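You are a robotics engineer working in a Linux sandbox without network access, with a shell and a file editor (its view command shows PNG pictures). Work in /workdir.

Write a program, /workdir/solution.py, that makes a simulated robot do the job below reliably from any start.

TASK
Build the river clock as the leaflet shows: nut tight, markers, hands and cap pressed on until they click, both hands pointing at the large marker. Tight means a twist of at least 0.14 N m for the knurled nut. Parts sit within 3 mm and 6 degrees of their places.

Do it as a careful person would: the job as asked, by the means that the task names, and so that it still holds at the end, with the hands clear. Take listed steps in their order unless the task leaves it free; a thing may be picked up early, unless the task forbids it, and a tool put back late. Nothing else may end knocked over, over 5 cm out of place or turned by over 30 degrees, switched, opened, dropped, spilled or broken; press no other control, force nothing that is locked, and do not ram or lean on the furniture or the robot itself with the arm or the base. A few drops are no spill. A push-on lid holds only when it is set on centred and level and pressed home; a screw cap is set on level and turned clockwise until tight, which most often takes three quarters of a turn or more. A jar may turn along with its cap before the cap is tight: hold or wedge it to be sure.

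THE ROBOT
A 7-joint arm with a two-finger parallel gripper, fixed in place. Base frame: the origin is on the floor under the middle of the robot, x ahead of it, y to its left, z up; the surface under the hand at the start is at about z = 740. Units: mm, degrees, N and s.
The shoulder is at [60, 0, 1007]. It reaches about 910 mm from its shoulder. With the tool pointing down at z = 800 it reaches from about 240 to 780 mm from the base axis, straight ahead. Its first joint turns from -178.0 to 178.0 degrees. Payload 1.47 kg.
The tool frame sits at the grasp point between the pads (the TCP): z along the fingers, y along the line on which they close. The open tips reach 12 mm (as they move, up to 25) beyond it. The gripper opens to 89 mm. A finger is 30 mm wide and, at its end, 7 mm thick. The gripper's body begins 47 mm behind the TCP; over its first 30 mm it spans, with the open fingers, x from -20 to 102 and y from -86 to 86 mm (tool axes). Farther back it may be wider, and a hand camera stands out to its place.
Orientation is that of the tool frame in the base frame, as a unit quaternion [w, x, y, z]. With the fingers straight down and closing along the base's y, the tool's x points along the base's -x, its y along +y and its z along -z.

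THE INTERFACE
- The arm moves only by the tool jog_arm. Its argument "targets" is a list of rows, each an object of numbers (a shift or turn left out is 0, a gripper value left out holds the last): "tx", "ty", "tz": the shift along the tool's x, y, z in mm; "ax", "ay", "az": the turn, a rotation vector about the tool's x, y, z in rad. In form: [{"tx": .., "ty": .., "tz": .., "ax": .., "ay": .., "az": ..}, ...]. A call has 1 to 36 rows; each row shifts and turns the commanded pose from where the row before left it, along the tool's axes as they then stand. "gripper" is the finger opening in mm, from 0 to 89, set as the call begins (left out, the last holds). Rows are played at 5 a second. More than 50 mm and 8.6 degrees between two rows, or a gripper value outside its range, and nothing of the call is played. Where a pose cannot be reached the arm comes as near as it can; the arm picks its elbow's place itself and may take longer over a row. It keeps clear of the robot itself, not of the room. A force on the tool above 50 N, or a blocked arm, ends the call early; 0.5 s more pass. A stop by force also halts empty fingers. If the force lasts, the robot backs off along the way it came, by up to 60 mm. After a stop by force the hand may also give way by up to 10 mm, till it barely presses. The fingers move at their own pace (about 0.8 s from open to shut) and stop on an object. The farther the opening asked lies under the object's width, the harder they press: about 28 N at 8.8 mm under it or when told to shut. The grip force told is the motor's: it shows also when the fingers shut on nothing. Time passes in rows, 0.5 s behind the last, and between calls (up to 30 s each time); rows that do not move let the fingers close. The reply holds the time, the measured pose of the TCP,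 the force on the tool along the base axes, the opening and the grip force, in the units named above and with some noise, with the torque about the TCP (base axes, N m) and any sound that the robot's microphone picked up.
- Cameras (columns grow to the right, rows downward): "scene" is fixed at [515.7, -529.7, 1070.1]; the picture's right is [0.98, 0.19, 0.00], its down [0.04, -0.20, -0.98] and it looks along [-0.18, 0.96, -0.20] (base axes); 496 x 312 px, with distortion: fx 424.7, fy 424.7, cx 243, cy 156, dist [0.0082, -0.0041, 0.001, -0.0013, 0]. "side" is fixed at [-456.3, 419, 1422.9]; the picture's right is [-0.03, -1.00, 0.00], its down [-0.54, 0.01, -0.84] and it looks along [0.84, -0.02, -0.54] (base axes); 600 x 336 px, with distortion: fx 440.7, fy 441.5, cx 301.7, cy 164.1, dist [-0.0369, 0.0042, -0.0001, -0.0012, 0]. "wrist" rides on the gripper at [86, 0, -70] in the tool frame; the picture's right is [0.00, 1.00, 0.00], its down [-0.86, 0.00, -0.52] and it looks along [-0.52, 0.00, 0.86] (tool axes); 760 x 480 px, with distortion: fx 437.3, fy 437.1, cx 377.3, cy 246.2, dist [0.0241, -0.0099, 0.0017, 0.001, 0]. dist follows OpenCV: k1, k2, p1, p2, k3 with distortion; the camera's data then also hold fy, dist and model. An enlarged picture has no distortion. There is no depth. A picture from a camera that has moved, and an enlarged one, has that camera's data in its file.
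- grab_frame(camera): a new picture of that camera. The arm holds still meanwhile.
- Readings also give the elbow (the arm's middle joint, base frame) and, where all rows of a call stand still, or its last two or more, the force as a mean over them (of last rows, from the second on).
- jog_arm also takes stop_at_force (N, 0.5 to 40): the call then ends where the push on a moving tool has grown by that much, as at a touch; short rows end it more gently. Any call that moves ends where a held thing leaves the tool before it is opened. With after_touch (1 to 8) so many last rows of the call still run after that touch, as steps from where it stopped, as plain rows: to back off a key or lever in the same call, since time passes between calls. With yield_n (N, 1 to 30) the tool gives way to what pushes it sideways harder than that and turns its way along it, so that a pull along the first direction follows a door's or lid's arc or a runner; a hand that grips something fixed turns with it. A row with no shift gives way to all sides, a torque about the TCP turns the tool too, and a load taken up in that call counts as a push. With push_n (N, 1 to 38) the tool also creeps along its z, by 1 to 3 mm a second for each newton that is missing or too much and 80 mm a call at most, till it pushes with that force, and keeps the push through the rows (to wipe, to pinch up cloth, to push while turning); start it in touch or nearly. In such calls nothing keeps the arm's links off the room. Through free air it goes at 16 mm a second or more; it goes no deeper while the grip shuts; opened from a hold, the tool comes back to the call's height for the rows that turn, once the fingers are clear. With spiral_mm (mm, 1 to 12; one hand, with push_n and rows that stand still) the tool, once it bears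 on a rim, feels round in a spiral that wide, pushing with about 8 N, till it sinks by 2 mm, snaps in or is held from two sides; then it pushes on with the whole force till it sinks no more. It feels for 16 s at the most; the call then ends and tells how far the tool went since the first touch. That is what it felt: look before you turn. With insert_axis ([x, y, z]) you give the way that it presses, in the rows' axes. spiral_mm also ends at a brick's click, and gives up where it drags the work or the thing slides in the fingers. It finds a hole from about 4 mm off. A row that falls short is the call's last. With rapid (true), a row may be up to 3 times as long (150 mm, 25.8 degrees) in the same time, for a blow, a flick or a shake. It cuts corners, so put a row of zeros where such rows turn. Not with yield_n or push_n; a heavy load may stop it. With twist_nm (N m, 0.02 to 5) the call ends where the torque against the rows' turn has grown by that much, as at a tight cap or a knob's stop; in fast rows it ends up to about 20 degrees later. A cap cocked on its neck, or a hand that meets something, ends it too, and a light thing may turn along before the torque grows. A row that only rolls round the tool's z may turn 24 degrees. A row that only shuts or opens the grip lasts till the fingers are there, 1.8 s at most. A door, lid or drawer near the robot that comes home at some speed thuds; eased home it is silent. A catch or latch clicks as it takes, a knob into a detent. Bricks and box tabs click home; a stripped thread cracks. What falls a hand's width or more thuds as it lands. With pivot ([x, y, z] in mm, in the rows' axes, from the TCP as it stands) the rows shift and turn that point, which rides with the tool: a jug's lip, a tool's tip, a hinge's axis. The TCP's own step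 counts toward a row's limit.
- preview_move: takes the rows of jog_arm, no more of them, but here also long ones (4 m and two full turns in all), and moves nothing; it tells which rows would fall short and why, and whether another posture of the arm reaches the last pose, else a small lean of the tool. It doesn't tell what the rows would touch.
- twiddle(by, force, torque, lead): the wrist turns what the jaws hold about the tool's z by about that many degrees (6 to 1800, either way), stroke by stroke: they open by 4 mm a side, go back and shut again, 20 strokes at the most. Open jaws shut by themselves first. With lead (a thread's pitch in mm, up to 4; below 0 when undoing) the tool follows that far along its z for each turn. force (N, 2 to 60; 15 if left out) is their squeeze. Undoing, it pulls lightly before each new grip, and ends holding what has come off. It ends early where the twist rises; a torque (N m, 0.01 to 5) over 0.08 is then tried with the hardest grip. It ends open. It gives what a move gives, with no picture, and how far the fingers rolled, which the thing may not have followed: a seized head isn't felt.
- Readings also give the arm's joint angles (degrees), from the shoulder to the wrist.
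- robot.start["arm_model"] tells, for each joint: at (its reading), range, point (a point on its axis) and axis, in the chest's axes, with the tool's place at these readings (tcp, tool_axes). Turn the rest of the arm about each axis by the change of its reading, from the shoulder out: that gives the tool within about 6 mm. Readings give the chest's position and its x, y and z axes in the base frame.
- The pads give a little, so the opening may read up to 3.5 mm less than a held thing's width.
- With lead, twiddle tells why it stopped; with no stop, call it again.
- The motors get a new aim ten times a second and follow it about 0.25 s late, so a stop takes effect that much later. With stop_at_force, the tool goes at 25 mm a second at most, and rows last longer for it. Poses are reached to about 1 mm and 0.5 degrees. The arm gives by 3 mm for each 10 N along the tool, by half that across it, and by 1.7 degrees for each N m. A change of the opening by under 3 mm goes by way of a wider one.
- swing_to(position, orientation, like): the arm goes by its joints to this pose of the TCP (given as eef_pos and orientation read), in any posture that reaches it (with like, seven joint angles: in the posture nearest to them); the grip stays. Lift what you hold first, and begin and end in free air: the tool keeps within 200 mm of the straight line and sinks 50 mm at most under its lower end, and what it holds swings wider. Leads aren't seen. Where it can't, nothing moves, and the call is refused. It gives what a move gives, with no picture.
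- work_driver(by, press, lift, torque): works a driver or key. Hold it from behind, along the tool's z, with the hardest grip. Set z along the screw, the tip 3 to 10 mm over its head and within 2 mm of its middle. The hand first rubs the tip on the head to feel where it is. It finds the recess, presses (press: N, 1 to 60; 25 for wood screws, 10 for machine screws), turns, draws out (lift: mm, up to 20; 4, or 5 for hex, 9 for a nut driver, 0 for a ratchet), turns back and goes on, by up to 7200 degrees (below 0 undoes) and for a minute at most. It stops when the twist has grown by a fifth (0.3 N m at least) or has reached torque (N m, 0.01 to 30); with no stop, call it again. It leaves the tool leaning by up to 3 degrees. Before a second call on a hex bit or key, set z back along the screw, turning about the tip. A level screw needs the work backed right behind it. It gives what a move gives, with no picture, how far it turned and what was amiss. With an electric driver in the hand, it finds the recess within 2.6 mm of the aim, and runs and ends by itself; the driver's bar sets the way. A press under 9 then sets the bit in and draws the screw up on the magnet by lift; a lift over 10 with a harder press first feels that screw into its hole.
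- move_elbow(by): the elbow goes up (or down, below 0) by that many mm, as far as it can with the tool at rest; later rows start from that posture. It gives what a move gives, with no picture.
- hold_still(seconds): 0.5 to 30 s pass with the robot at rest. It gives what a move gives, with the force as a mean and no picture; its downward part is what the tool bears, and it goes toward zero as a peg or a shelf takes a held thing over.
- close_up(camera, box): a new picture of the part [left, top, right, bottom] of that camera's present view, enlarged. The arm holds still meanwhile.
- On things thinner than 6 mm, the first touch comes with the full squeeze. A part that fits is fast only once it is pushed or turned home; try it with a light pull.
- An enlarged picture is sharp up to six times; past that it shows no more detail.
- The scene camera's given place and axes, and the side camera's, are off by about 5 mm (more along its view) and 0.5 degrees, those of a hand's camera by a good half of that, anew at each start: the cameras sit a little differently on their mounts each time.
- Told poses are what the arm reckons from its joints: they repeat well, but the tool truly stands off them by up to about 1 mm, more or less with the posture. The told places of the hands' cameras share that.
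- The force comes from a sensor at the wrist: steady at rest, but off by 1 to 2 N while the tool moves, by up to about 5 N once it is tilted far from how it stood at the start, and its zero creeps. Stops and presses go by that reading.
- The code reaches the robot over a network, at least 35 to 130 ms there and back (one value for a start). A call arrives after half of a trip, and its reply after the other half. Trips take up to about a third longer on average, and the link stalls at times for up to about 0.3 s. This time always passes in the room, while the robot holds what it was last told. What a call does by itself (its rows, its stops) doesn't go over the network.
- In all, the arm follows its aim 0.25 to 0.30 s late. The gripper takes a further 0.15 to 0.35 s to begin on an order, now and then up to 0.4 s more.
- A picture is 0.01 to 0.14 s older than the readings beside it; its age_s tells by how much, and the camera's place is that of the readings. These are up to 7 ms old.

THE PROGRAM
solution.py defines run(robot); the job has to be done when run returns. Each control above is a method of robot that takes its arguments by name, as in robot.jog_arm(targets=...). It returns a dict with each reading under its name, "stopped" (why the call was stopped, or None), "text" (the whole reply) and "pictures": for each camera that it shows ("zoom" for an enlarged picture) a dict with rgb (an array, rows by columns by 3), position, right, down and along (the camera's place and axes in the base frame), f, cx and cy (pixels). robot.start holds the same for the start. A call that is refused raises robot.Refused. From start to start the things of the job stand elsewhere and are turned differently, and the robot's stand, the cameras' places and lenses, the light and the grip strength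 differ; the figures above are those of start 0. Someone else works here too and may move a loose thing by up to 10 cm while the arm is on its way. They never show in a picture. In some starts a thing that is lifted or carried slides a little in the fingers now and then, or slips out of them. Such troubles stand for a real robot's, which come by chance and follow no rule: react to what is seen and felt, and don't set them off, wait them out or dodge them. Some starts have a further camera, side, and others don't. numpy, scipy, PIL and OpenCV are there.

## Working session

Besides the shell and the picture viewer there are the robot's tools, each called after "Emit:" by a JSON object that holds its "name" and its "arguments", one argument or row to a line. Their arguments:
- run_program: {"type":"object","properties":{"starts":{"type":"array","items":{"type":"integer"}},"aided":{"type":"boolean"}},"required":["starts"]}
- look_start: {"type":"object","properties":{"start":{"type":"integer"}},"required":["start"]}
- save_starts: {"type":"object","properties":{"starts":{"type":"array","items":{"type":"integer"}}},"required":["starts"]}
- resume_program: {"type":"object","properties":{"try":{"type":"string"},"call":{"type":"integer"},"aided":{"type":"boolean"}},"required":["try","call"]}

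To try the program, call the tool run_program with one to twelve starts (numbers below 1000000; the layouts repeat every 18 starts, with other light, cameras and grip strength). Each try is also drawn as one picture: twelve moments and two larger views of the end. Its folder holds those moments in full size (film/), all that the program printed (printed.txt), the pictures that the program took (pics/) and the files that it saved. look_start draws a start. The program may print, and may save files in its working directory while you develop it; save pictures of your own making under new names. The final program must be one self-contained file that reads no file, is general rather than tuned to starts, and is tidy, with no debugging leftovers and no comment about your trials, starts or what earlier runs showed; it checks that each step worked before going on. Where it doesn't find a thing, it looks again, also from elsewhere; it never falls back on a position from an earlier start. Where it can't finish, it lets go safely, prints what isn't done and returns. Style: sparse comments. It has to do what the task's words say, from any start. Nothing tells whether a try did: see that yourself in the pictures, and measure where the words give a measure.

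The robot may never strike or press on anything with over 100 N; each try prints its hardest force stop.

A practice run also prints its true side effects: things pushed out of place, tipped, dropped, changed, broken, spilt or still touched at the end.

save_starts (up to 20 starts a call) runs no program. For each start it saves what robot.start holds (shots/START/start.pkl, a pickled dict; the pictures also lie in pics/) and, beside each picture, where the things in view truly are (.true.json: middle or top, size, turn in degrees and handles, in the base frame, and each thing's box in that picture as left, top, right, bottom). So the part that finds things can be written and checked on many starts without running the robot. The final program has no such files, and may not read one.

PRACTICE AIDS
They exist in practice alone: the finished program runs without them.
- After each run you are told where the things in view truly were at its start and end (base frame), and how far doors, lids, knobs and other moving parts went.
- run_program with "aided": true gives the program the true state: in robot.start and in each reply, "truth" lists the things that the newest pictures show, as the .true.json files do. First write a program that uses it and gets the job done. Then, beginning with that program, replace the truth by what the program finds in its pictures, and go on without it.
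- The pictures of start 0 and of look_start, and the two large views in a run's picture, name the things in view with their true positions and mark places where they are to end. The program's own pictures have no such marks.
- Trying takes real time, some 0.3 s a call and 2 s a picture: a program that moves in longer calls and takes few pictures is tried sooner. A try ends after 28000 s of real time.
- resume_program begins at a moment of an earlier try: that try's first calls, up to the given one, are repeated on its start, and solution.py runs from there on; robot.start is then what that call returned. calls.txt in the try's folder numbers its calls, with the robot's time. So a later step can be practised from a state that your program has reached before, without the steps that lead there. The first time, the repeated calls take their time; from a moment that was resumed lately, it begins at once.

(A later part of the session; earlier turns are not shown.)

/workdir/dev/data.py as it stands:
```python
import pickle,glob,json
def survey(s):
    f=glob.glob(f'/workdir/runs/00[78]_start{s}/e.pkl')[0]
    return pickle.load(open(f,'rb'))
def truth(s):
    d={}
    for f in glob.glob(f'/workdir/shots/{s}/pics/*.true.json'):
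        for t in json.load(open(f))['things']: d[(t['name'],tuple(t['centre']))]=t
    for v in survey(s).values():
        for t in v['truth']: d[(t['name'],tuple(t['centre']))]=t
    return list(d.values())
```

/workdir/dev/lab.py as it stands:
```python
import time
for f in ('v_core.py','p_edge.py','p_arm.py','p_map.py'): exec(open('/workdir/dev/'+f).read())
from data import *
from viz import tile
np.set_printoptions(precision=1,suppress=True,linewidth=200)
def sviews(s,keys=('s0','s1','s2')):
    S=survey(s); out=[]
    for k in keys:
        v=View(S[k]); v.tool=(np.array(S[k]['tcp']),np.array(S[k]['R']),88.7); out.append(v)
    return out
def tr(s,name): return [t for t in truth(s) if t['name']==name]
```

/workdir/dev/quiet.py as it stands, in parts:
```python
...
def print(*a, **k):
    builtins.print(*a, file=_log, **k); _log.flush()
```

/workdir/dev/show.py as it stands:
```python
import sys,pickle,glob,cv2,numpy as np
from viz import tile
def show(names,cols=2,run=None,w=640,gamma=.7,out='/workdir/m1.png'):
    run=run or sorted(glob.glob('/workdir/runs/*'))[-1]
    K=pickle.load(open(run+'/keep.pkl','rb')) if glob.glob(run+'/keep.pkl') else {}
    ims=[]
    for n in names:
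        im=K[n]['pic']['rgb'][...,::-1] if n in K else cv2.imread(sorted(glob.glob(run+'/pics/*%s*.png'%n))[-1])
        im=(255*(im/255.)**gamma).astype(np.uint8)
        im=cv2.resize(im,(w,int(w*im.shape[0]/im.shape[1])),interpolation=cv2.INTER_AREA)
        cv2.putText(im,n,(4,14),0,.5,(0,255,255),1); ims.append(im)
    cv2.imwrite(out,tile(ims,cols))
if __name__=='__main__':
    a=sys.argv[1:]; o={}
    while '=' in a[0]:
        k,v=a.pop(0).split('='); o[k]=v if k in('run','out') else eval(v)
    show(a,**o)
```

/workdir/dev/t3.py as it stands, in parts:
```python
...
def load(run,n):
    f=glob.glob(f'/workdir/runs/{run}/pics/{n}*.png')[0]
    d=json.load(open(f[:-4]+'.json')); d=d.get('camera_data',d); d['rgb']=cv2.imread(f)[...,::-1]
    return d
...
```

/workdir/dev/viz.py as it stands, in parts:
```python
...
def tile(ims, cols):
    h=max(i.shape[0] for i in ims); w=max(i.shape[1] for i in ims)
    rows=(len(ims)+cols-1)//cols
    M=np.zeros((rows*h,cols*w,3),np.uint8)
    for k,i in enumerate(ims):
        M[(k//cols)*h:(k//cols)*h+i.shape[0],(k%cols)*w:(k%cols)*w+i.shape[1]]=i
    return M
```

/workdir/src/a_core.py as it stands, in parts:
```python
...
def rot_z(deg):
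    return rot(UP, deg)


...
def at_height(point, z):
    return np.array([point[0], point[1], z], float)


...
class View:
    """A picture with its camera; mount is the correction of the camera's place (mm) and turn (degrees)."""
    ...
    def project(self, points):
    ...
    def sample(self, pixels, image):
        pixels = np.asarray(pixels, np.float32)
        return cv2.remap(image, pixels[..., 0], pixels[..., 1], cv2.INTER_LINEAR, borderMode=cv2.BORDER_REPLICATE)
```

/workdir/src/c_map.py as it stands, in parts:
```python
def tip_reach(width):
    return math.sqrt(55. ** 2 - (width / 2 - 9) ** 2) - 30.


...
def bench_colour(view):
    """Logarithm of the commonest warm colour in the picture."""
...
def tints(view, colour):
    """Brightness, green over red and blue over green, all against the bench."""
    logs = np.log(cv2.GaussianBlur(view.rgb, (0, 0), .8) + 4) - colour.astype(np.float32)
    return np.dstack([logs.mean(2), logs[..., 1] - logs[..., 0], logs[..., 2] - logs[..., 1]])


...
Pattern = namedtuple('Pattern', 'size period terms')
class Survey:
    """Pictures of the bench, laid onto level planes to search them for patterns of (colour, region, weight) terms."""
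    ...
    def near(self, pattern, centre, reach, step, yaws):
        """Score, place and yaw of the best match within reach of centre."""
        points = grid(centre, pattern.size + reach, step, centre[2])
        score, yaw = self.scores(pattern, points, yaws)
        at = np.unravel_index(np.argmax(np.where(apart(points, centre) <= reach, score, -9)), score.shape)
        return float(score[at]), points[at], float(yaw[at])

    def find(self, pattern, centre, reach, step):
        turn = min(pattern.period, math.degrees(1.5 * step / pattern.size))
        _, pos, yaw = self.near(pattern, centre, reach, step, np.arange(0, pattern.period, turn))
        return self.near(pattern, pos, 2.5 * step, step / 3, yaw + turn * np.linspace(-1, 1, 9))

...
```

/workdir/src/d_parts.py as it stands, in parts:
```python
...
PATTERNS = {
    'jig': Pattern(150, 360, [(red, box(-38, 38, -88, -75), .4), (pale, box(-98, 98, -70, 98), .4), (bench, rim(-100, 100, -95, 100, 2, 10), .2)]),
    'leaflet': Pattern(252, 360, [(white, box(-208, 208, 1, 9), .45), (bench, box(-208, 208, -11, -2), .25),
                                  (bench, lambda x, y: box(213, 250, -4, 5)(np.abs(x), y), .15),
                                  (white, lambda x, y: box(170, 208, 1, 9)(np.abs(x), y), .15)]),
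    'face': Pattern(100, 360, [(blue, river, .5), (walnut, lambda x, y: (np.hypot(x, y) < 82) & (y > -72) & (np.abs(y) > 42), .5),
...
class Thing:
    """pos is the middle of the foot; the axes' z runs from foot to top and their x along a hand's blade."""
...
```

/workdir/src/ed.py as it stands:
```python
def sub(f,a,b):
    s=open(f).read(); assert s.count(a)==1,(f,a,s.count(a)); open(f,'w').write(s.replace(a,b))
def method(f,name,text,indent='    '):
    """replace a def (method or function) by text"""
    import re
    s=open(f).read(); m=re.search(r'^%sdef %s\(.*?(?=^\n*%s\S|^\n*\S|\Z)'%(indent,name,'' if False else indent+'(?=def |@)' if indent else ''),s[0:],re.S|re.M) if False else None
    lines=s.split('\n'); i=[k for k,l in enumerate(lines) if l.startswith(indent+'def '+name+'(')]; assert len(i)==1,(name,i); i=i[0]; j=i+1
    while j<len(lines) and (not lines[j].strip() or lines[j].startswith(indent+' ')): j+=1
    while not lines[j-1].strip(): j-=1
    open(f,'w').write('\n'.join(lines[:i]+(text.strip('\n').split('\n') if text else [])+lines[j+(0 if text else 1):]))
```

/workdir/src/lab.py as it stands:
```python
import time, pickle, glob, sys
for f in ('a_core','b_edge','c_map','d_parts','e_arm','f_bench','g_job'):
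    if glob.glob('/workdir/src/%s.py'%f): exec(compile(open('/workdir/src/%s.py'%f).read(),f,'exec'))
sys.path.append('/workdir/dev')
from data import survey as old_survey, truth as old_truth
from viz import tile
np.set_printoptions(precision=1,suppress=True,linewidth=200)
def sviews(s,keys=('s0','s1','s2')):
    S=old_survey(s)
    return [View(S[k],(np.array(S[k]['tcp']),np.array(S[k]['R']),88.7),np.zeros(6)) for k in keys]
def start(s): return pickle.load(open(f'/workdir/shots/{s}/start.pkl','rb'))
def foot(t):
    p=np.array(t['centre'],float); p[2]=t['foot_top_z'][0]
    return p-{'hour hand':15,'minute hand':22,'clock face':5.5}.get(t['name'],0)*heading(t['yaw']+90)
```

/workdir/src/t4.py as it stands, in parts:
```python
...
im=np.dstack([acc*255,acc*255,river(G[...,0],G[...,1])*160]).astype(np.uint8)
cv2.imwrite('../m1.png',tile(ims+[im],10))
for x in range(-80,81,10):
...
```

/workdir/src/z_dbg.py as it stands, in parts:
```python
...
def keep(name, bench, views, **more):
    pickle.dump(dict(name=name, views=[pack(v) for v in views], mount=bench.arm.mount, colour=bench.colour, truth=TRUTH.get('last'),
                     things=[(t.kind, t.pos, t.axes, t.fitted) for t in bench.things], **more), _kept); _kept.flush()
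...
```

Emit:
{"name": "run_program", "arguments": {
  "starts": [0,9],
  "aided": true
}}

```text
start 0: the program ran to its end; ended at 213 s after 121 calls; force stops 0; side effects: none; picture: runs/022_start0/film.png
truly, at the start (base frame, mm): clock movement middle [204.0, 421.0, 774.0], turned 88.0 degrees; clock face middle [233.0, 632.0, 771.0], turned -24.0 degrees; washer middle [609.0, 173.0, 767.0], turned -123.0 degrees; large hour marker middle [436.0, 348.0, 748.0], turned -147.0 degrees; small hour marker middle [392.0, 399.0, 760.0], turned 54.0 degrees; small hour marker middle [397.0, 321.0, 748.0], turned -147.0 degrees; small hour marker middle [421.0, 153.0, 748.0], turned 34.0 degrees; knurled nut middle [520.0, 394.0, 744.0], turned -71.0 degrees; hour hand middle [666.0, 359.0, 744.0], turned 59.0 degrees; minute hand middle [587.0, 334.0, 744.0], turned -46.0 degrees; center cap middle [541.0, 357.0, 745.0], turned -52.0 degrees; drilled block middle [541.0, 217.0, 753.0], turned -33.0 degrees
truly, at the end (base frame, mm): clock movement middle [204.0, 421.0, 774.0], turned 88.0 degrees; clock face middle [233.0, 632.0, 771.0], turned -24.0 degrees; washer middle [609.0, 173.0, 767.0], turned -123.0 degrees; large hour marker middle [436.0, 348.0, 748.0], turned -147.0 degrees; small hour marker middle [392.0, 399.0, 760.0], turned 54.0 degrees; small hour marker middle [397.0, 321.0, 748.0], turned -147.0 degrees; small hour marker middle [421.0, 153.0, 748.0], turned 34.0 degrees; knurled nut middle [520.0, 394.0, 744.0], turned -71.0 degrees; hour hand middle [666.0, 359.0, 744.0], turned 59.0 degrees; minute hand middle [587.0, 334.0, 744.0], turned -46.0 degrees; center cap middle [541.0, 357.0, 745.0], turned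 -52.0 degrees; drying rest middle [231.0, 627.0, 752.0], turned -36.0 degrees; leaflet middle [570.0, 634.0, 873.0], turned -39.0 degrees; drilled block middle [541.0, 217.0, 753.0], turned -33.0 degrees

start 9: the program crashed; ended at 26 s after 14 calls; force stops 0; side effects: none; picture: runs/022_start9/film.png
truly, at the start (base frame, mm): clock movement middle [690.0, 62.0, 774.0], turned -78.0 degrees; clock face middle [221.0, 460.0, 771.0], turned -47.0 degrees; washer middle [502.0, 57.0, 767.0], turned -140.0 degrees; large hour marker middle [475.0, 180.0, 748.0], turned -128.0 degrees; small hour marker middle [390.0, 56.0, 748.0], turned 145.0 degrees; small hour marker middle [557.0, 32.0, 748.0], turned -66.0 degrees; small hour marker middle [527.0, -24.0, 748.0], turned -13.0 degrees; knurled nut middle [466.0, 225.0, 744.0], turned -175.0 degrees; hour hand middle [562.0, 242.0, 744.0], turned 110.0 degrees; minute hand middle [656.0, 213.0, 744.0], turned 4.0 degrees; center cap middle [497.0, 182.0, 745.0], turned -138.0 degrees; drilled block middle [450.0, 118.0, 753.0], turned -50.0 degrees; leaflet middle [599.0, 477.0, 873.0], turned -47.0 degrees; drying rest middle [217.0, 456.0, 752.0], turned -59.0 degrees
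truly, at the end (base frame, mm): clock movement middle [690.0, 62.0, 774.0], turned -78.0 degrees; clock face middle [221.0, 460.0, 771.0], turned -47.0 degrees; washer middle [502.0, 57.0, 767.0], turned -140.0 degrees; large hour marker middle [475.0, 180.0, 748.0], turned -128.0 degrees; small hour marker middle [390.0, 56.0, 748.0], turned 145.0 degrees; small hour marker middle [557.0, 32.0, 748.0], turned -66.0 degrees; small hour marker middle [527.0, -24.0, 748.0], turned -13.0 degrees; knurled nut middle [466.0, 225.0, 744.0], turned -175.0 degrees; hour hand middle [562.0, 242.0, 744.0], turned 110.0 degrees; minute hand middle [656.0, 213.0, 744.0], turned 4.0 degrees; center cap middle [497.0, 182.0, 745.0], turned -138.0 degrees
Traceback (most recent call last):
  File "solution.py", line 945, in run
    b.find_jig(); b.survey()
    ~~~~~~~~~~^^
  File "solution.py", line 749, in find_jig
    raise Trouble('the jig is not in sight')
<run_path>.Trouble: the jig is not in sight
```

```bash
cd /workdir; cut -c1-190 runs/022_start0/log.txt
```

```text
 #0 0 __init__<<lambda> 425.8,180.7,1060.0 y-179.9,-0.1 d  F 0.0,0.0,0.0 T 0.00,0.00,0.00 w 88.7 0 j 78,-20,-44,116,-14,80,-141
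 #2 2 find_jig 425.5,180.8,1130.5 y180.0,0.1 d -0.3,0.1,0.5 F 0.0,-0.2,0.0 T 0.04,0.00,-0.01 w 6.8 0 j 78,-18,-42,103,-12,91,-143
 #3 6 swing<find_jig 493.0,213.9,1135.9 y26.1,30.9 d 67.2,33.2,5.9 F -0.1,0.1,-1.1 T 0.04,-0.10,-0.01 w 6.8 0 j 26,-22,-0,123,-0,48,0
 #5 8 go<survey 492.6,213.6,1100.1 y26.2,30.9 d -0.4,-0.3,0.1 F -0.2,-0.2,-1.4 T 0.08,-0.13,0.01 w 6.8 0 j 26,-22,-0,129,-0,42,0
 #6 10 go<survey 602.7,198.2,1136.3 y44.1,31.2 d -0.8,0.1,0.3 F 0.2,0.1,-0.6 T 0.04,-0.09,-0.03 w 6.8 0 j 29,-2,-14,102,18,53,-36
 #8 12 go<survey 429.8,378.3,1136.1 y43.8,31.1 d -1.0,-0.5,0.1 F -0.4,0.5,-0.9 T 0.05,-0.09,-0.02 w 6.8 0 j 37,-13,8,115,1,47,1
 #10 15 go<survey 249.3,565.7,1137.5 y43.9,31.1 d -1.8,-1.1,1.5 F -0.4,0.6,-0.9 T -0.01,-0.06,-0.03 w 6.8 0 j 47,4,31,96,-22,56,42
fixtures 3.3s
 #12 22 go<calibrate 246.0,602.3,907.3 y-49.7,-0.2 d -1.1,-0.4,1.7 F -0.2,0.3,0.0 T 0.04,0.01,0.00 w 88.7 0 j 58,36,21,79,-13,67,130
 #14 27 go<calibrate 231.2,642.8,877.4 y75.2,0.3 d -1.8,-0.4,1.8 F -0.1,-0.1,0.1 T 0.03,-0.01,0.00 w 88.4 0 j 51,51,41,67,-32,73,15
 #16 32 go<calibrate 197.0,612.4,907.3 y-159.7,-0.1 d -1.9,-0.9,1.7 F -0.1,0.1,0.2 T -0.04,0.00,0.00 w 88.4 0 j 38,51,63,78,-45,77,-100
face 230.37,627.20,764.00 -25.24 [8, 8, 7] misfit 0.13 mount 2.281,-1.471,1.179,0.248,-0.388,1.037
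fixtures 3.2s
parts 7.7s
    face 230.4,627.2,764.0 yaw -25.2  
    jig 373.2,493.3,752.0 yaw -47.2  
    leaflet 509.8,563.0,740.0 yaw -40.3  
    block 533.8,221.0,740.0 yaw 146.9  
    washer 600.8,174.0,757.0 yaw 0.0  
    nut 518.8,398.0,740.0 yaw 0.0  
    minute hand 569.1,323.0,740.0 yaw 44.3  
    hour hand 677.1,353.6,740.0 yaw 151.2  
    stud 408.8,158.0,740.0 yaw 0.0  
    stud 390.8,326.0,740.0 yaw 0.0  
    stud 430.8,354.0,740.0 yaw 0.0  
    stud 538.8,360.0,740.0 yaw 0.0  
    stud 588.8,204.0,757.0 yaw 0.0  
    stud 276.8,476.0,752.0 yaw 0.0  
    stud 386.8,402.0,752.0 yaw 0.0  
    stud 570.8,216.0,757.0 yaw 0.0  
 #18 47 go<close_ups 368.0,501.4,848.6 y112.8,0.0 d -1.7,-0.3,1.6 F 0.0,-0.1,0.1 T 0.01,-0.02,-0.01 w 88.4 0 j 20,40,49,95,-34,60,-34
 #20 50 go<close_ups 378.5,499.1,848.4 y42.8,0.0 d -1.4,-0.4,1.4 F 0.0,0.1,0.3 T -0.03,0.00,-0.01 w 88.4 0 j 28,36,36,95,-24,57,30
stud Grasp(pos=array([386.76, 401.98, 786.69]), yaw=np.float64(110.89983328756847), lean=0, opening=29, clearance=np.float64(5.120981319219734))
 #22 52 go<close_ups 383.9,400.9,832.0 y40.7,0.1 d -2.0,-0.2,1.1 F -0.2,-0.1,0.2 T 0.03,-0.02,0.00 w 39.6 0 j 15,23,38,116,-20,47,24
 #24 55 go<close_ups 385.5,401.1,831.8 y110.9,-0.0 d -1.8,0.3,0.9 F -0.2,-0.1,0.2 T 0.00,-0.05,0.00 w 39.6 0 j 4,29,51,115,-30,50,-40
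stud Grasp(pos=array([430.76, 353.98, 774.69]), yaw=np.float64(43.681393976759985), lean=0, opening=29, clearance=np.float64(19.6113831969721))
 #26 57 go<close_ups 429.9,352.5,819.7 y113.8,0.1 d -1.4,-0.4,0.8 F 0.2,-0.1,0.2 T -0.02,0.00,0.00 w 39.6 0 j -3,29,50,117,-30,47,-49
 #28 60 go<close_ups 428.7,353.0,820.0 y43.7,0.1 d -1.2,-0.1,1.1 F -0.0,-0.1,0.3 T 0.01,-0.04,-0.01 w 39.6 0 j 8,24,38,118,-21,45,14
stud Grasp(pos=array([390.76, 325.98, 774.69]), yaw=np.float64(44.5913933981896), lean=0, opening=29, clearance=np.float64(12.718238050508972))
 #30 63 go<close_ups 388.2,326.4,820.0 y-25.4,-0.1 d -1.4,-0.0,1.1 F -0.0,-0.1,0.2 T 0.01,-0.04,-0.01 w 39.6 0 j 16,13,29,129,-10,39,77
 #32 66 go<close_ups 388.7,324.6,819.4 y44.6,0.1 d -1.2,-0.5,0.5 F -0.1,0.0,0.2 T -0.03,0.00,-0.01 w 39.6 0 j 5,15,40,129,-15,40,11
nut Grasp(pos=array([518.76, 397.98, 767.66]), yaw=np.float64(70.94886123958476), lean=0, opening=35, clearance=np.float64(6.391688725525983))
 #34 69 go<close_ups 516.4,397.8,819.6 y1.1,-0.1 d -1.1,-0.1,0.7 F 0.2,-0.0,0.1 T 0.02,-0.04,0.00 w 39.6 0 j 21,38,25,92,-18,54,51
 #36 72 go<close_ups 517.0,397.1,819.5 y71.0,0.0 d -1.4,0.3,0.6 F -0.2,-0.0,0.2 T 0.00,-0.03,0.00 w 39.6 0 j 11,42,38,92,-30,57,-12
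stud Grasp(pos=array([538.76, 359.98, 774.69]), yaw=np.float64(36.94684540257107), lean=0, opening=29, clearance=np.float64(9.973196414797478))
 #38 75 go<close_ups 537.7,358.6,819.4 y107.2,-0.0 d -1.5,-0.2,0.5 F -0.1,0.2,0.2 T -0.07,0.03,-0.01 w 39.6 0 j 2,43,44,94,-34,57,-50
 #40 78 go<close_ups 536.6,359.0,819.3 y36.9,0.1 d -1.2,-0.2,0.4 F -0.2,-0.0,0.2 T 0.01,-0.04,-0.01 w 39.6 0 j 11,38,32,95,-24,54,14
minute hand Grasp(pos=array([569.09, 322.98, 767.16]), yaw=44.29404493126749, lean=0, opening=27, clearance=np.float64(12.185208432629683))
 #42 80 go<close_ups 581.6,335.2,821.7 y-25.7,-0.2 d -1.6,0.3,1.5 F -0.2,-0.1,0.2 T 0.04,-0.03,-0.01 w 39.6 0 j 18,39,18,88,-14,55,66
 #44 84 go<close_ups 581.4,336.8,821.5 y44.5,0.1 d -1.6,0.4,1.3 F -0.2,-0.1,0.4 T 0.03,-0.03,-0.01 w 39.6 0 j 9,42,32,87,-25,57,3
hour hand Grasp(pos=array([678.53, 354.46, 770.1 ]), yaw=np.float64(29.823040478247012), lean=12, opening=29, clearance=np.float64(31.775809530651703))
 #46 87 go<close_ups 667.7,345.0,819.5 y99.7,12.2 d -1.4,-0.1,0.7 F 0.0,-0.1,0.2 T -0.03,0.02,0.01 w 39.6 0 j 3,61,42,62,-28,64,-62
 #48 90 go<close_ups 653.2,352.9,819.3 y30.0,12.1 d -0.8,0.8,0.5 F -0.1,-0.1,-0.3 T 0.04,-0.03,-0.01 w 39.6 0 j 12,47,26,81,-26,45,15
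stud Grasp(pos=array([570.76, 215.98, 791.69]), yaw=np.float64(-37.06934051692765), lean=0, opening=29, clearance=np.float64(6.778328625725141))
 #50 92 go<close_ups 568.6,215.4,836.4 y32.9,0.4 d -1.2,0.2,0.5 F -0.4,-0.2,0.3 T -0.03,-0.02,-0.01 w 39.6 0 j -5,28,32,107,-19,50,2
 #52 95 go<close_ups 568.9,216.8,836.3 y-37.1,-0.0 d -0.8,0.1,0.4 F -0.1,0.3,0.3 T -0.09,-0.03,-0.01 w 39.6 0 j 6,26,18,107,-10,49,67
stud Grasp(pos=array([588.76, 203.98, 791.69]), yaw=np.float64(-23.895839088815514), lean=0, opening=29, clearance=np.float64(4.529506937323118))
 #54 98 go<close_ups 588.1,205.9,836.6 y-94.0,-0.2 d -0.7,0.7,0.7 F -0.0,-0.0,0.3 T 0.01,0.02,-0.01 w 39.6 0 j 13,27,9,103,-6,50,119
 #56 101 go<close_ups 587.1,205.1,836.6 y-24.0,0.0 d -0.5,0.7,0.7 F -0.4,-0.1,0.2 T 0.00,-0.05,0.00 w 39.6 0 j 3,28,20,103,-12,51,53
washer Grasp(pos=array([600.76, 173.98, 789.59]), yaw=np.float64(-42.15615563007262), lean=0, opening=38.0, clearance=np.float64(6.833416457166036))
 #58 104 go<close_ups 598.7,173.9,845.4 y28.0,0.1 d -1.0,0.6,0.5 F -0.1,-0.1,0.1 T -0.02,-0.03,0.00 w 39.6 0 j -9,29,31,103,-18,53,2
 #60 107 go<close_ups 599.8,175.1,845.5 y-42.1,-0.1 d -0.0,0.3,0.6 F 0.1,0.1,0.2 T -0.04,-0.02,-0.01 w 39.6 0 j 3,27,17,103,-10,51,66
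stud Grasp(pos=array([408.76, 157.98, 774.69]), yaw=np.float64(24.38243177846326), lean=0, opening=29, clearance=np.float64(73.90102238250692))
 #62 110 go<close_ups 407.2,159.0,819.5 y-45.5,0.0 d -0.6,0.2,0.6 F -0.5,0.0,0.1 T 0.00,-0.03,-0.01 w 39.6 0 j 3,-2,21,146,1,35,69
 #64 113 go<close_ups 406.9,157.7,819.3 y24.7,-0.1 d -0.8,0.3,0.4 F 0.0,-0.3,0.1 T 0.05,-0.02,0.00 w 39.6 0 j 5,-2,19,146,1,35,-1
stud Grasp(pos=array([276.76, 475.98, 786.69]), yaw=np.float64(125.51995743476981), lean=0, opening=29, clearance=np.float64(4.156595567258417))
 #66 116 go<close_ups 275.1,474.7,831.6 y55.5,0.3 d -1.0,-0.2,0.7 F -0.1,0.1,0.3 T 0.04,-0.05,0.00 w 39.6 0 j 32,24,36,115,-19,47,23
 #68 119 go<close_ups 276.5,474.8,832.1 y125.6,0.2 d -1.0,-0.2,1.2 F -0.2,-0.1,0.1 T 0.03,0.00,0.01 w 39.6 0 j 21,28,48,114,-28,49,-41
 #70 124 go 428.3,513.9,873.7 y-2.1,-0.2 d -1.2,0.1,1.7 F 0.1,-0.2,0.2 T 0.02,0.01,0.00 w 39.6 0 j 41,38,19,81,-12,63,63
 #71 126 go 372.2,493.7,853.5 y42.8,0.3 d -1.0,0.4,1.5 F -0.2,-0.4,0.1 T 0.02,-0.04,0.00 w 39.6 0 j 33,32,30,98,-18,55,27
 #72 127  372.3,493.4,843.4 y42.8,0.3 d -0.9,0.1,1.4 F 0.1,-0.3,0.3 T 0.04,0.02,0.00 w 39.6 0 j 33,32,29,98,-19,54,27
plain -0.87,0.09,1.40
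 #73 128 go 351.0,549.6,873.7 y27.9,0.1 d -1.6,-0.1,1.7 F -0.1,0.1,0.4 T -0.03,-0.01,0.00 w 39.6 0 j 42,37,26,84,-18,63,44
 #74 130 go 372.1,493.3,854.0 y42.7,0.4 d -1.1,-0.0,2.0 F 0.1,-0.4,0.0 T 0.02,-0.02,0.00 w 39.6 0 j 33,31,29,98,-18,55,26
 #75 131  371.8,493.5,843.8 y42.6,0.4 d -1.4,0.2,1.8 F -0.1,-0.2,0.1 T 0.02,0.00,0.00 w 39.6 0 j 34,32,29,98,-18,54,27
plain -1.37,0.19,1.80
 #76 133 go 315.8,472.4,873.6 y57.9,0.2 d -1.0,-0.4,1.6 F -0.5,-0.5,0.3 T 0.05,-0.01,0.00 w 39.6 0 j 30,22,35,109,-15,54,14
 #77 134 go 372.4,493.4,853.9 y42.8,0.3 d -0.8,0.1,1.9 F 0.2,0.1,0.2 T 0.04,-0.04,0.00 w 39.6 0 j 34,32,29,98,-18,56,26
 #78 136  372.2,493.5,843.6 y42.8,0.3 d -1.0,0.2,1.6 F -0.3,-0.4,0.5 T 0.05,-0.05,0.01 w 39.6 0 j 34,32,28,98,-18,54,27
plain -0.97,0.19,1.60
 #79 138 go 392.2,436.6,873.4 y87.7,0.3 d -1.5,-0.3,1.4 F -0.3,-0.0,0.1 T -0.03,-0.04,0.00 w 39.6 0 j 19,25,38,106,-19,55,-22
 #80 140 go 371.9,493.5,853.7 y42.8,0.0 d -1.3,0.2,1.7 F -0.0,-0.0,0.1 T 0.03,-0.01,0.00 w 39.6 0 j 32,32,30,97,-19,56,27
 #81 141  372.0,492.9,844.3 y42.9,0.0 d -1.2,-0.4,2.3 F 0.0,-0.1,0.5 T 0.01,-0.01,0.00 w 39.6 0 j 32,33,30,98,-19,55,27
plain -1.17,-0.41,2.30
 #82 144 go 428.4,513.7,873.7 y-1.8,-0.0 d -1.1,-0.1,1.7 F -0.1,-0.1,0.1 T 0.00,-0.01,0.00 w 39.6 0 j 40,38,20,81,-14,63,64
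 #83 146 go 371.9,493.1,854.3 y43.0,0.2 d -1.3,-0.2,2.3 F -0.2,0.0,0.0 T -0.03,-0.03,-0.01 w 39.6 0 j 33,32,29,98,-18,56,26
 #84 147  372.2,493.1,844.1 y43.0,0.2 d -1.0,-0.2,2.1 F 0.0,-0.2,0.2 T 0.01,-0.01,0.01 w 39.6 0 j 33,32,29,98,-18,54,26
 #85 151  372.0,493.6,844.5 y43.0,0.2 d -1.2,0.3,2.5 F -0.3,-0.1,0.2 T 0.01,-0.04,-0.01 w 39.6 0 j 34,32,29,98,-18,54,26
dither -1.17,0.29,2.50
 #86 153 go 351.1,549.4,874.4 y28.0,0.1 d -1.5,-0.3,2.4 F -0.1,0.2,0.3 T -0.02,0.01,0.00 w 39.6 0 j 43,37,26,85,-17,62,44
 #87 154 go 372.3,493.3,854.4 y42.8,0.3 d -0.9,-0.0,2.4 F 0.1,-0.2,0.0 T -0.01,0.02,-0.01 w 39.6 0 j 34,31,29,97,-18,56,26
 #88 156  372.1,493.3,843.8 y42.7,0.1 d -1.1,-0.0,1.8 F -0.1,-0.2,0.3 T 0.02,-0.03,0.01 w 39.6 0 j 34,32,28,98,-18,54,26
 #89 159  372.3,493.6,843.9 y42.7,0.3 d -0.9,0.3,1.9 F -0.1,-0.1,0.2 T -0.01,-0.02,-0.01 w 39.6 0 j 34,32,28,98,-18,54,26
dither -0.87,0.29,1.90
 #90 161 go 316.0,472.7,873.7 y57.7,0.4 d -0.8,-0.1,1.7 F -0.6,-0.6,0.4 T 0.03,-0.06,-0.01 w 39.6 0 j 30,22,34,109,-15,53,14
 #91 162 go 372.0,493.7,854.4 y43.1,-0.1 d -1.2,0.4,2.4 F 0.4,-0.2,-0.1 T 0.02,0.03,-0.01 w 39.6 0 j 32,32,30,97,-19,56,27
 #92 164  372.2,493.7,843.9 y43.1,0.0 d -1.0,0.4,1.9 F 0.0,0.2,-0.1 T -0.03,0.01,0.00 w 39.6 0 j 33,33,30,98,-19,55,27
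 #93 168  371.9,494.1,844.4 y43.1,0.0 d -1.3,0.8,2.4 F -0.2,-0.2,0.2 T 0.02,-0.04,-0.01 w 39.6 0 j 33,33,30,98,-19,55,27
dither -1.27,0.79,2.40
 #94 170 go 392.5,437.6,873.6 y87.7,0.1 d -1.2,0.7,1.6 F 0.0,0.0,0.2 T -0.05,0.01,0.00 w 39.6 0 j 18,26,40,106,-20,56,-22
 #95 172 go 371.9,494.1,854.1 y42.9,0.0 d -1.3,0.8,2.1 F -0.0,-0.3,-0.1 T 0.07,0.00,0.00 w 39.6 0 j 33,32,30,97,-18,56,26
 #96 173  372.3,493.9,844.4 y42.9,0.0 d -0.9,0.6,2.4 F -0.2,-0.1,0.1 T -0.01,-0.04,0.00 w 39.6 0 j 33,33,29,98,-19,55,27
 #97 177  372.7,493.7,844.2 y42.9,0.0 d -0.5,0.4,2.2 F -0.1,-0.1,0.1 T 0.00,-0.01,0.00 w 39.6 0 j 33,33,29,98,-19,55,27
dither -0.47,0.39,2.20
 #98 180 go 428.6,514.4,874.4 y-2.3,-0.2 d -0.9,0.6,2.4 F 0.1,-0.2,0.2 T 0.02,0.01,0.00 w 39.6 0 j 40,38,19,81,-13,63,64
 #99 182 go 372.1,493.7,854.3 y43.0,0.1 d -1.1,0.4,2.3 F -0.1,-0.1,0.2 T -0.02,0.04,0.00 w 39.6 0 j 34,31,28,97,-18,56,26
 #100 183  371.9,494.5,844.8 y43.0,0.1 d -1.3,1.2,2.8 F -0.1,-0.2,-0.1 T 0.02,-0.02,0.00 w 39.6 0 j 33,33,30,98,-19,55,27
 #101 184  373.4,492.4,844.7 y43.0,0.1 d -1.0,0.3,2.7 F -0.1,-0.2,-0.1 T 0.02,-0.02,0.01 w 39.6 0 j 32,33,30,98,-19,55,27
 #102 186  373.3,492.5,844.7 y43.0,0.1 d -1.1,0.4,2.7 F -0.2,-0.2,-0.1 T 0.02,0.00,0.00 w 39.6 0 j 32,33,30,98,-19,55,27
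 #103 187  373.7,493.1,836.5 y43.0,0.1 d -0.7,1.0,2.5 F 0.2,-0.2,0.2 T 0.02,0.04,0.01 w 39.6 0 j 33,33,30,98,-20,54,27
repeat 0.53,-0.21,-5.50
 #104 188 go 351.0,550.1,874.7 y28.0,0.1 d -1.6,0.4,2.7 F -0.0,-0.1,0.3 T 0.03,0.01,0.00 w 39.6 0 j 42,37,27,84,-18,62,44
 #105 190 go 371.9,494.0,854.9 y42.9,0.1 d -1.3,0.7,2.9 F -0.3,-0.4,0.1 T 0.02,-0.06,0.00 w 39.6 0 j 33,32,30,97,-18,56,26
 #106 191  372.1,493.9,844.6 y42.9,0.1 d -1.1,0.6,2.6 F 0.2,0.0,0.3 T 0.00,0.03,0.00 w 39.6 0 j 33,32,29,98,-19,54,27
 #107 192  373.4,493.1,844.5 y42.9,0.1 d -0.8,0.4,2.5 F -0.1,-0.1,0.5 T 0.00,0.00,0.00 w 39.6 0 j 33,32,29,98,-19,54,27
 #108 194  373.4,493.1,844.5 y42.9,0.1 d -0.8,0.4,2.5 F 0.1,0.0,0.4 T -0.01,0.01,0.00 w 39.6 0 j 33,32,29,98,-19,54,27
 #109 195  373.5,493.5,836.8 y42.9,0.1 d -0.7,0.8,2.8 F 0.1,-0.2,-0.1 T 0.03,0.01,0.01 w 39.6 0 j 33,33,29,98,-19,54,27
repeat 0.33,0.19,-5.20
 #110 196 go 316.0,473.7,874.4 y57.9,0.4 d -0.8,0.9,2.4 F -0.6,-0.4,0.3 T 0.02,-0.03,-0.01 w 39.6 0 j 29,22,36,109,-16,54,15
 #111 198 go 372.1,493.5,854.4 y42.9,0.1 d -1.1,0.2,2.4 F 0.3,-0.1,-0.1 T 0.06,0.00,0.00 w 39.6 0 j 33,32,29,97,-18,56,26
 #112 199  372.3,494.3,844.5 y42.9,0.1 d -0.9,1.0,2.5 F -0.1,-0.1,0.2 T 0.01,-0.02,0.00 w 39.6 0 j 34,33,29,98,-19,54,27
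 #113 200  373.5,493.5,844.3 y42.9,0.1 d -0.5,1.2,2.3 F -0.1,-0.2,0.0 T 0.02,-0.02,0.00 w 39.6 0 j 33,32,29,98,-19,54,26
 #114 202  373.4,493.5,844.3 y42.9,0.1 d -0.6,1.2,2.3 F -0.1,-0.2,0.2 T 0.03,-0.01,0.00 w 39.6 0 j 33,32,29,98,-19,54,26
 #115 203  373.3,493.2,836.0 y42.9,0.1 d -0.7,0.9,2.0 F 0.0,-0.3,0.4 T 0.03,0.00,0.00 w 39.6 0 j 34,33,29,98,-19,53,27
repeat 0.13,-0.11,-6.00
 #116 205 go 392.6,437.6,874.2 y87.7,0.2 d -1.1,0.7,2.2 F -0.1,-0.5,0.2 T 0.06,0.02,0.00 w 39.6 0 j 19,25,39,106,-19,55,-22
 #117 208 go 372.0,494.2,854.7 y42.9,0.1 d -1.2,0.9,2.7 F 0.0,-0.1,0.3 T 0.02,-0.03,0.00 w 39.6 0 j 34,32,29,97,-18,56,26
 #118 209  372.7,493.9,844.4 y42.9,0.1 d -0.5,0.6,2.4 F -0.1,0.0,0.6 T 0.00,-0.02,0.00 w 39.6 0 j 34,32,28,98,-18,54,26
 #119 210  372.6,494.0,844.6 y42.9,0.1 d -1.0,1.3,2.6 F -0.1,0.0,0.6 T 0.00,-0.02,0.00 w 39.6 0 j 34,32,28,98,-18,54,26
 #120 211  372.9,493.1,844.7 y42.9,0.1 d -0.7,0.4,2.7 F -0.0,-0.2,0.1 T 0.03,-0.02,0.00 w 39.6 0 j 34,32,28,98,-18,54,26
 #121 213  372.4,493.7,836.4 y42.9,0.1 d -1.2,1.0,2.4 F 0.3,-0.3,0.3 T 0.03,0.03,0.01 w 39.6 0 j 32,34,30,98,-20,54,27
repeat -0.77,0.39,-5.60
```

```bash
cd /workdir; cut -c1-220 runs/022_start9/log.txt; cat runs/022_start9/calls.txt | cut -c1-200; ls runs/022_start9/pics; cd dev; python3 show.py cols=3 w=500 run=/workdir/runs/022_start9 $(ls ../runs/022_start9/pics | grep wrist.png | cut -c1-9 | tail -n +3)
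```

```text
 #0 0 __init__<<lambda> 474.3,238.7,1013.9 y-180.0,0.0 d  F 0.0,0.0,0.0 T 0.00,0.00,0.00 w 88.8 0 j 28,0,2,109,0,71,-150
 #2 2 find_jig 474.4,238.2,1131.2 y-180.0,-0.2 d 0.1,-0.5,1.2 F 0.0,0.0,0.3 T 0.00,0.00,-0.01 w 5.6 0 j 27,1,2,88,0,90,-150
 #3 5 swing<find_jig 478.8,241.7,1136.6 y29.8,31.0 d 4.5,3.0,6.6 F 0.8,-1.6,-0.7 T 0.23,0.05,0.13 w 5.6 0 j 30,-22,-0,123,-0,48,0
 #5 9 swing<find_jig 186.0,467.1,1136.5 y74.9,31.1 d -292.8,225.4,-0.1 F 0.0,-0.9,-0.8 T 0.17,-0.02,0.02 w 5.6 0 j 73,-22,2,123,1,48,-1
 #7 12 swing<find_jig 527.6,-125.5,1136.4 y-15.1,30.9 d 341.6,-592.6,-0.1 F 1.3,-1.1,-0.8 T 0.14,0.10,0.06 w 5.6 0 j -15,-22,-0,122,-0,48,0
 #9 17 swing<find_jig -182.1,418.0,1136.6 y119.8,30.8 d -709.7,543.5,0.2 F -0.5,0.3,0.3 T -0.04,-0.08,-0.03 w 5.6 0 j 117,-22,3,123,1,48,-1
 #11 23 swing<find_jig 302.4,-419.1,1135.8 y-59.8,31.0 d 484.5,-837.1,-0.8 F 1.2,-0.3,0.4 T 0.07,0.17,-0.07 w 5.6 0 j -58,-22,-2,123,-1,48,1
 #13 26 swing<find_jig -65.1,-467.2,1136.7 y-104.9,31.0 d -367.5,-48.1,0.9 F 0.4,0.8,1.3 T 0.01,0.03,-0.02 w 5.6 0 j -102,-22,-3,123,-1,48,1
1 0.1 s grab_frame
2 1.5 s jog_arm
3 5.3 s swing_to
4 5.3 s grab_frame
5 8.9 s swing_to
6 8.9 s grab_frame
7 12.5 s swing_to
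8 12.6 s grab_frame
9 16.9 s swing_to
10 17.0 s grab_frame
11 22.9 s swing_to
12 23.0 s grab_frame
13 25.6 s swing_to
14 25.7 s grab_frame
000_scene.json
000_scene.png
000_side.json
000_side.png
000_wrist.json
000_wrist.png
001_wrist.json
001_wrist.png
005_wrist.json
005_wrist.png
007_wrist.json
007_wrist.png
010_wrist.json
010_wrist.png
012_wrist.json
012_wrist.png
015_wrist.json
015_wrist.png
017_wrist.json
017_wrist.pngTraceback (most recent call last):
  File "/workdir/dev/show.py", line 17, in <module>
    show(a,**o)
    ~~~~^^^^^^^
  File "/workdir/dev/show.py", line 5, in show
    K=pickle.load(open(run+'/keep.pkl','rb')) if glob.glob(run+'/keep.pkl') else {}
      ~~~~~~~~~~~^^^^^^^^^^^^^^^^^^^^^^^^^^^^
EOFError: Ran out of input
```

View /workdir/m1.png

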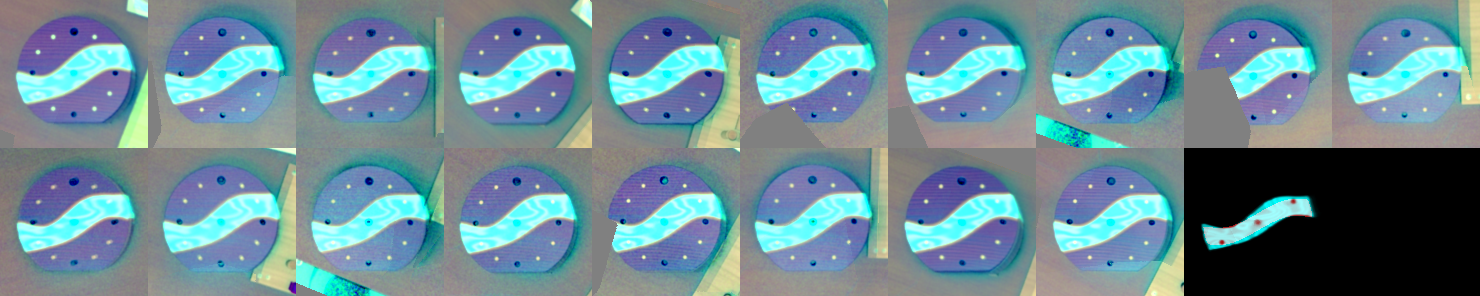

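```bash
cd /workdir/src; cat >> lab.py <<'EOF'
def rundir(r):
    g=sorted(glob.glob('/workdir/runs/*' if r is None else '/workdir/runs/%s'%r)); return g[-1]
def kept(r=None):
    f=open(rundir(r)+'/keep.pkl','rb'); out=[]
    while True:
        try: k=pickle.load(f)
        except Exception: return out
        out.append(k)
def views_of(k): return [View(v['pic'],v['tool'],k['mount'] if v['tool'] is not None else np.zeros(6)) for v in k['views']]
def small(rgb,w,text='',gamma=.7):
    im=(255*(np.asarray(rgb)[...,::-1]/255.)**gamma).astype(np.uint8)
    im=cv2.resize(im,(w,int(w*im.shape[0]/im.shape[1])),interpolation=cv2.INTER_AREA); cv2.putText(im,text,(4,14),0,.5,(0,255,255),1); return im
def drawn(v,edges,colour=(0,255,0)):
    im=v.rgb.astype(np.uint8).copy()
    for u in v.project(edges[:,:3]): cv2.circle(im,(int(u[0]*8),int(u[1]*8)),12,colour,-1,cv2.LINE_AA,3)
    return im
def bench_of(k,s=0):
    b=(Job if 'Job' in globals() else Bench).__new__(Job if 'Job' in globals() else Bench); b.things=[]; b.colour=k['colour']; b.held=None; b.surveys=1
    for kind,p,a,f in k['things']: t=Thing(kind,p,a); t.fitted=f; b.things.append(t)
    return b
EOF
cat > show.py <<'EOF'
from lab import *
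a=sys.argv[1:]; o=dict(cols=3,w=520,run=None,gamma=.7)
while a and '=' in a[0]:
    k,v=a.pop(0).split('='); o[k]=v if k=='run' else eval(v)
K=kept(o['run']); ims=[]
for n in a:
    if n[0].isdigit(): ims.append(small(cv2.imread(sorted(glob.glob(rundir(o['run'])+'/pics/%s*.png'%n))[-1])[...,::-1],o['w'],n,o['gamma']))
    else:
        name,_,idx=n.partition(':'); ks=[k for k in K if k['name'].startswith(name)]
        for k in (ks if not idx else [ks[int(idx)]]): ims+=[small(v['pic']['rgb'],o['w'],k['name'],o['gamma']) for v in k['views']]
cv2.imwrite('/workdir/m1.png',tile(ims,o['cols']))
EOF
python3 show.py cols=2 005 007
```

```text
(no output)
```

View /workdir/m1.png

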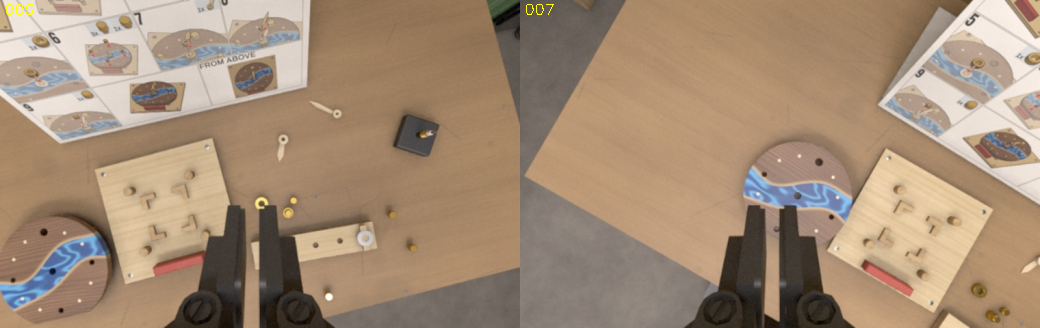

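```bash
cd /workdir/src; cat >> lab.py <<'EOF'
import json
def pic_view(run,n,width=6,mount=np.zeros(6)):
    f=sorted(glob.glob(rundir(run)+'/pics/%s*.png'%n))[-1]; p=json.load(open(f[:-4]+'.json')); p['rgb']=cv2.imread(f)[...,::-1]
    v=View(p,None,mount); axes=v.told[1]@np.array([[0,1,0],[-.856,0,-.517],[-.517,0,.856]])
    v.tool=(v.told[0]-axes@[86,0,-70],axes,width); return v
EOF
cat > t5.py <<'EOF'
from lab import *
for n in ('005','007'):
    v=pic_view(None,n); S=Survey([v]); c=at_height(v.pos,756)
    sc,p,y=S.find(PATTERNS['jig'],c,400,6.); print(sc,p,y,np.exp(bench_colour(v)))
    for term in PATTERNS['jig'].terms: print(S.near(Pattern(150,360,[term]),p,0,2.,[y])[0])
    for q in ([0,-82,0],[0,70,0],[0,0,0],[110,0,0]):
        print(q,np.round(100*v.sample(v.project(p+rot_z(y)@q)[None,None],S.tints[0])[0,0]))
EOF
python3 t5.py
```

```text
0.4037576913833618 [401.1 373.7 756. ] 135.7909974460051 [138.8 103.6  72.4]
1.8524259004691213e-18
0.28808167576789856
0.11567600071430206
[0, -82, 0] [-10.   1.   3.]
[0, 70, 0] [47. 12.  7.]
[0, 0, 0] [52. 12.  8.]
[110, 0, 0] [-20.   2.   2.]
0.45060884952545166 [394.9 374.6 756. ] 135.7909974460051 [160.5 120.1  84.4]
1.5717937107222372e-18
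0.3242083787918091
0.12640048563480377
[0, -82, 0] [-13.   1.   1.]
[0, 70, 0] [40. 11.  6.]
[0, 0, 0] [45. 12.  6.]
[110, 0, 0] [-25.   4.   6.]
```

```bash
cd /workdir/src; sed -i 's/\[0,-82,0\],/[0,82,22],[20,82,22],/' t5.py; python3 t5.py; grep -n "def red" -A2 c_map.py; grep -n "turn = min" -B2 -A4 c_map.py
```

```text
0.4037576913833618 [401.1 373.7 756. ] 135.7909974460051 [138.8 103.6  72.4]
1.8524259004691213e-18
0.28808167576789856
0.11567600071430206
[0, 82, 22] [40. 12.  7.]
[20, 82, 22] [39. 11.  7.]
[0, 70, 0] [47. 12.  7.]
[0, 0, 0] [52. 12.  8.]
[110, 0, 0] [-20.   2.   2.]
0.45060884952545166 [394.9 374.6 756. ] 135.7909974460051 [160.5 120.1  84.4]
1.5717937107222372e-18
0.3242083787918091
0.12640048563480377
[0, 82, 22] [34. 11.  5.]
[20, 82, 22] [33. 11.  4.]
[0, 70, 0] [40. 11.  6.]
[0, 0, 0] [45. 12.  6.]
[110, 0, 0] [-25.   4.   6.]
63:def red(t):
64-    return ramp(t[..., 1], -.18, -.3)
65-
144-
145-    def find(self, pattern, centre, reach, step):
146:        turn = min(pattern.period, math.degrees(1.5 * step / pattern.size))
147-        _, pos, yaw = self.near(pattern, centre, reach, step, np.arange(0, pattern.period, turn))
148-        return self.near(pattern, pos, 2.5 * step, step / 3, yaw + turn * np.linspace(-1, 1, 9))
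149-
150-    def peaks(self, pattern, points, allowed, least, spacing, most):
```

```bash
cd /workdir/src; python3 - <<'EOF'
from ed import *
method('c_map.py','clear_of_fingers','''
def clear_of_fingers(view):
    mask = np.ones(view.rgb.shape[:2], np.uint8)
    pos, axes, width = view.tool
    for side in (-1, 1):
        for thickness, start in ((8, 1), (15, -9), (22, -27), (34, -45)):
            corners = np.array([(x, side * (width / 2 + y), tip_reach(width) + z)
                                for x in (-16, 16) for y in (-1, thickness) for z in (start, -60)])
            cv2.fillConvexPoly(mask, cv2.convexHull(view.project(pos + corners @ axes.T).astype(np.int32)), 0)
    return cv2.erode(mask, np.ones((7, 7), np.uint8)).astype(np.float32)
''','')
EOF
cat > t5.py <<'EOF'
from lab import *
ims=[]
for v in [pic_view(None,n) for n in ('005','007')]+sviews(3)[:1]+views_of(kept('022_start0')[3])[:1]:
    ims.append(small(v.rgb*(.5+.5*clear_of_fingers(v)[...,None])+80*(1-clear_of_fingers(v)[...,None]),480))
    print(Survey([v]).find(PATTERNS['jig'],at_height(v.pos,756),400,6.))
cv2.imwrite('../m1.png',tile(ims,2))
EOF
python3 t5.py
```

```text
(0.5706359148025513, array([373.1, 353.7, 756. ]), 312.8349561414295)
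(0.8713810443878174, array([374.9, 348.6, 756. ]), 317.13213960491066)
(0.9558336138725281, array([487.3, 387. , 756. ]), 313.6943928341257)
(0.03482797369360924, array([451.2, 441.5, 756. ]), 360.1039742397224)
```

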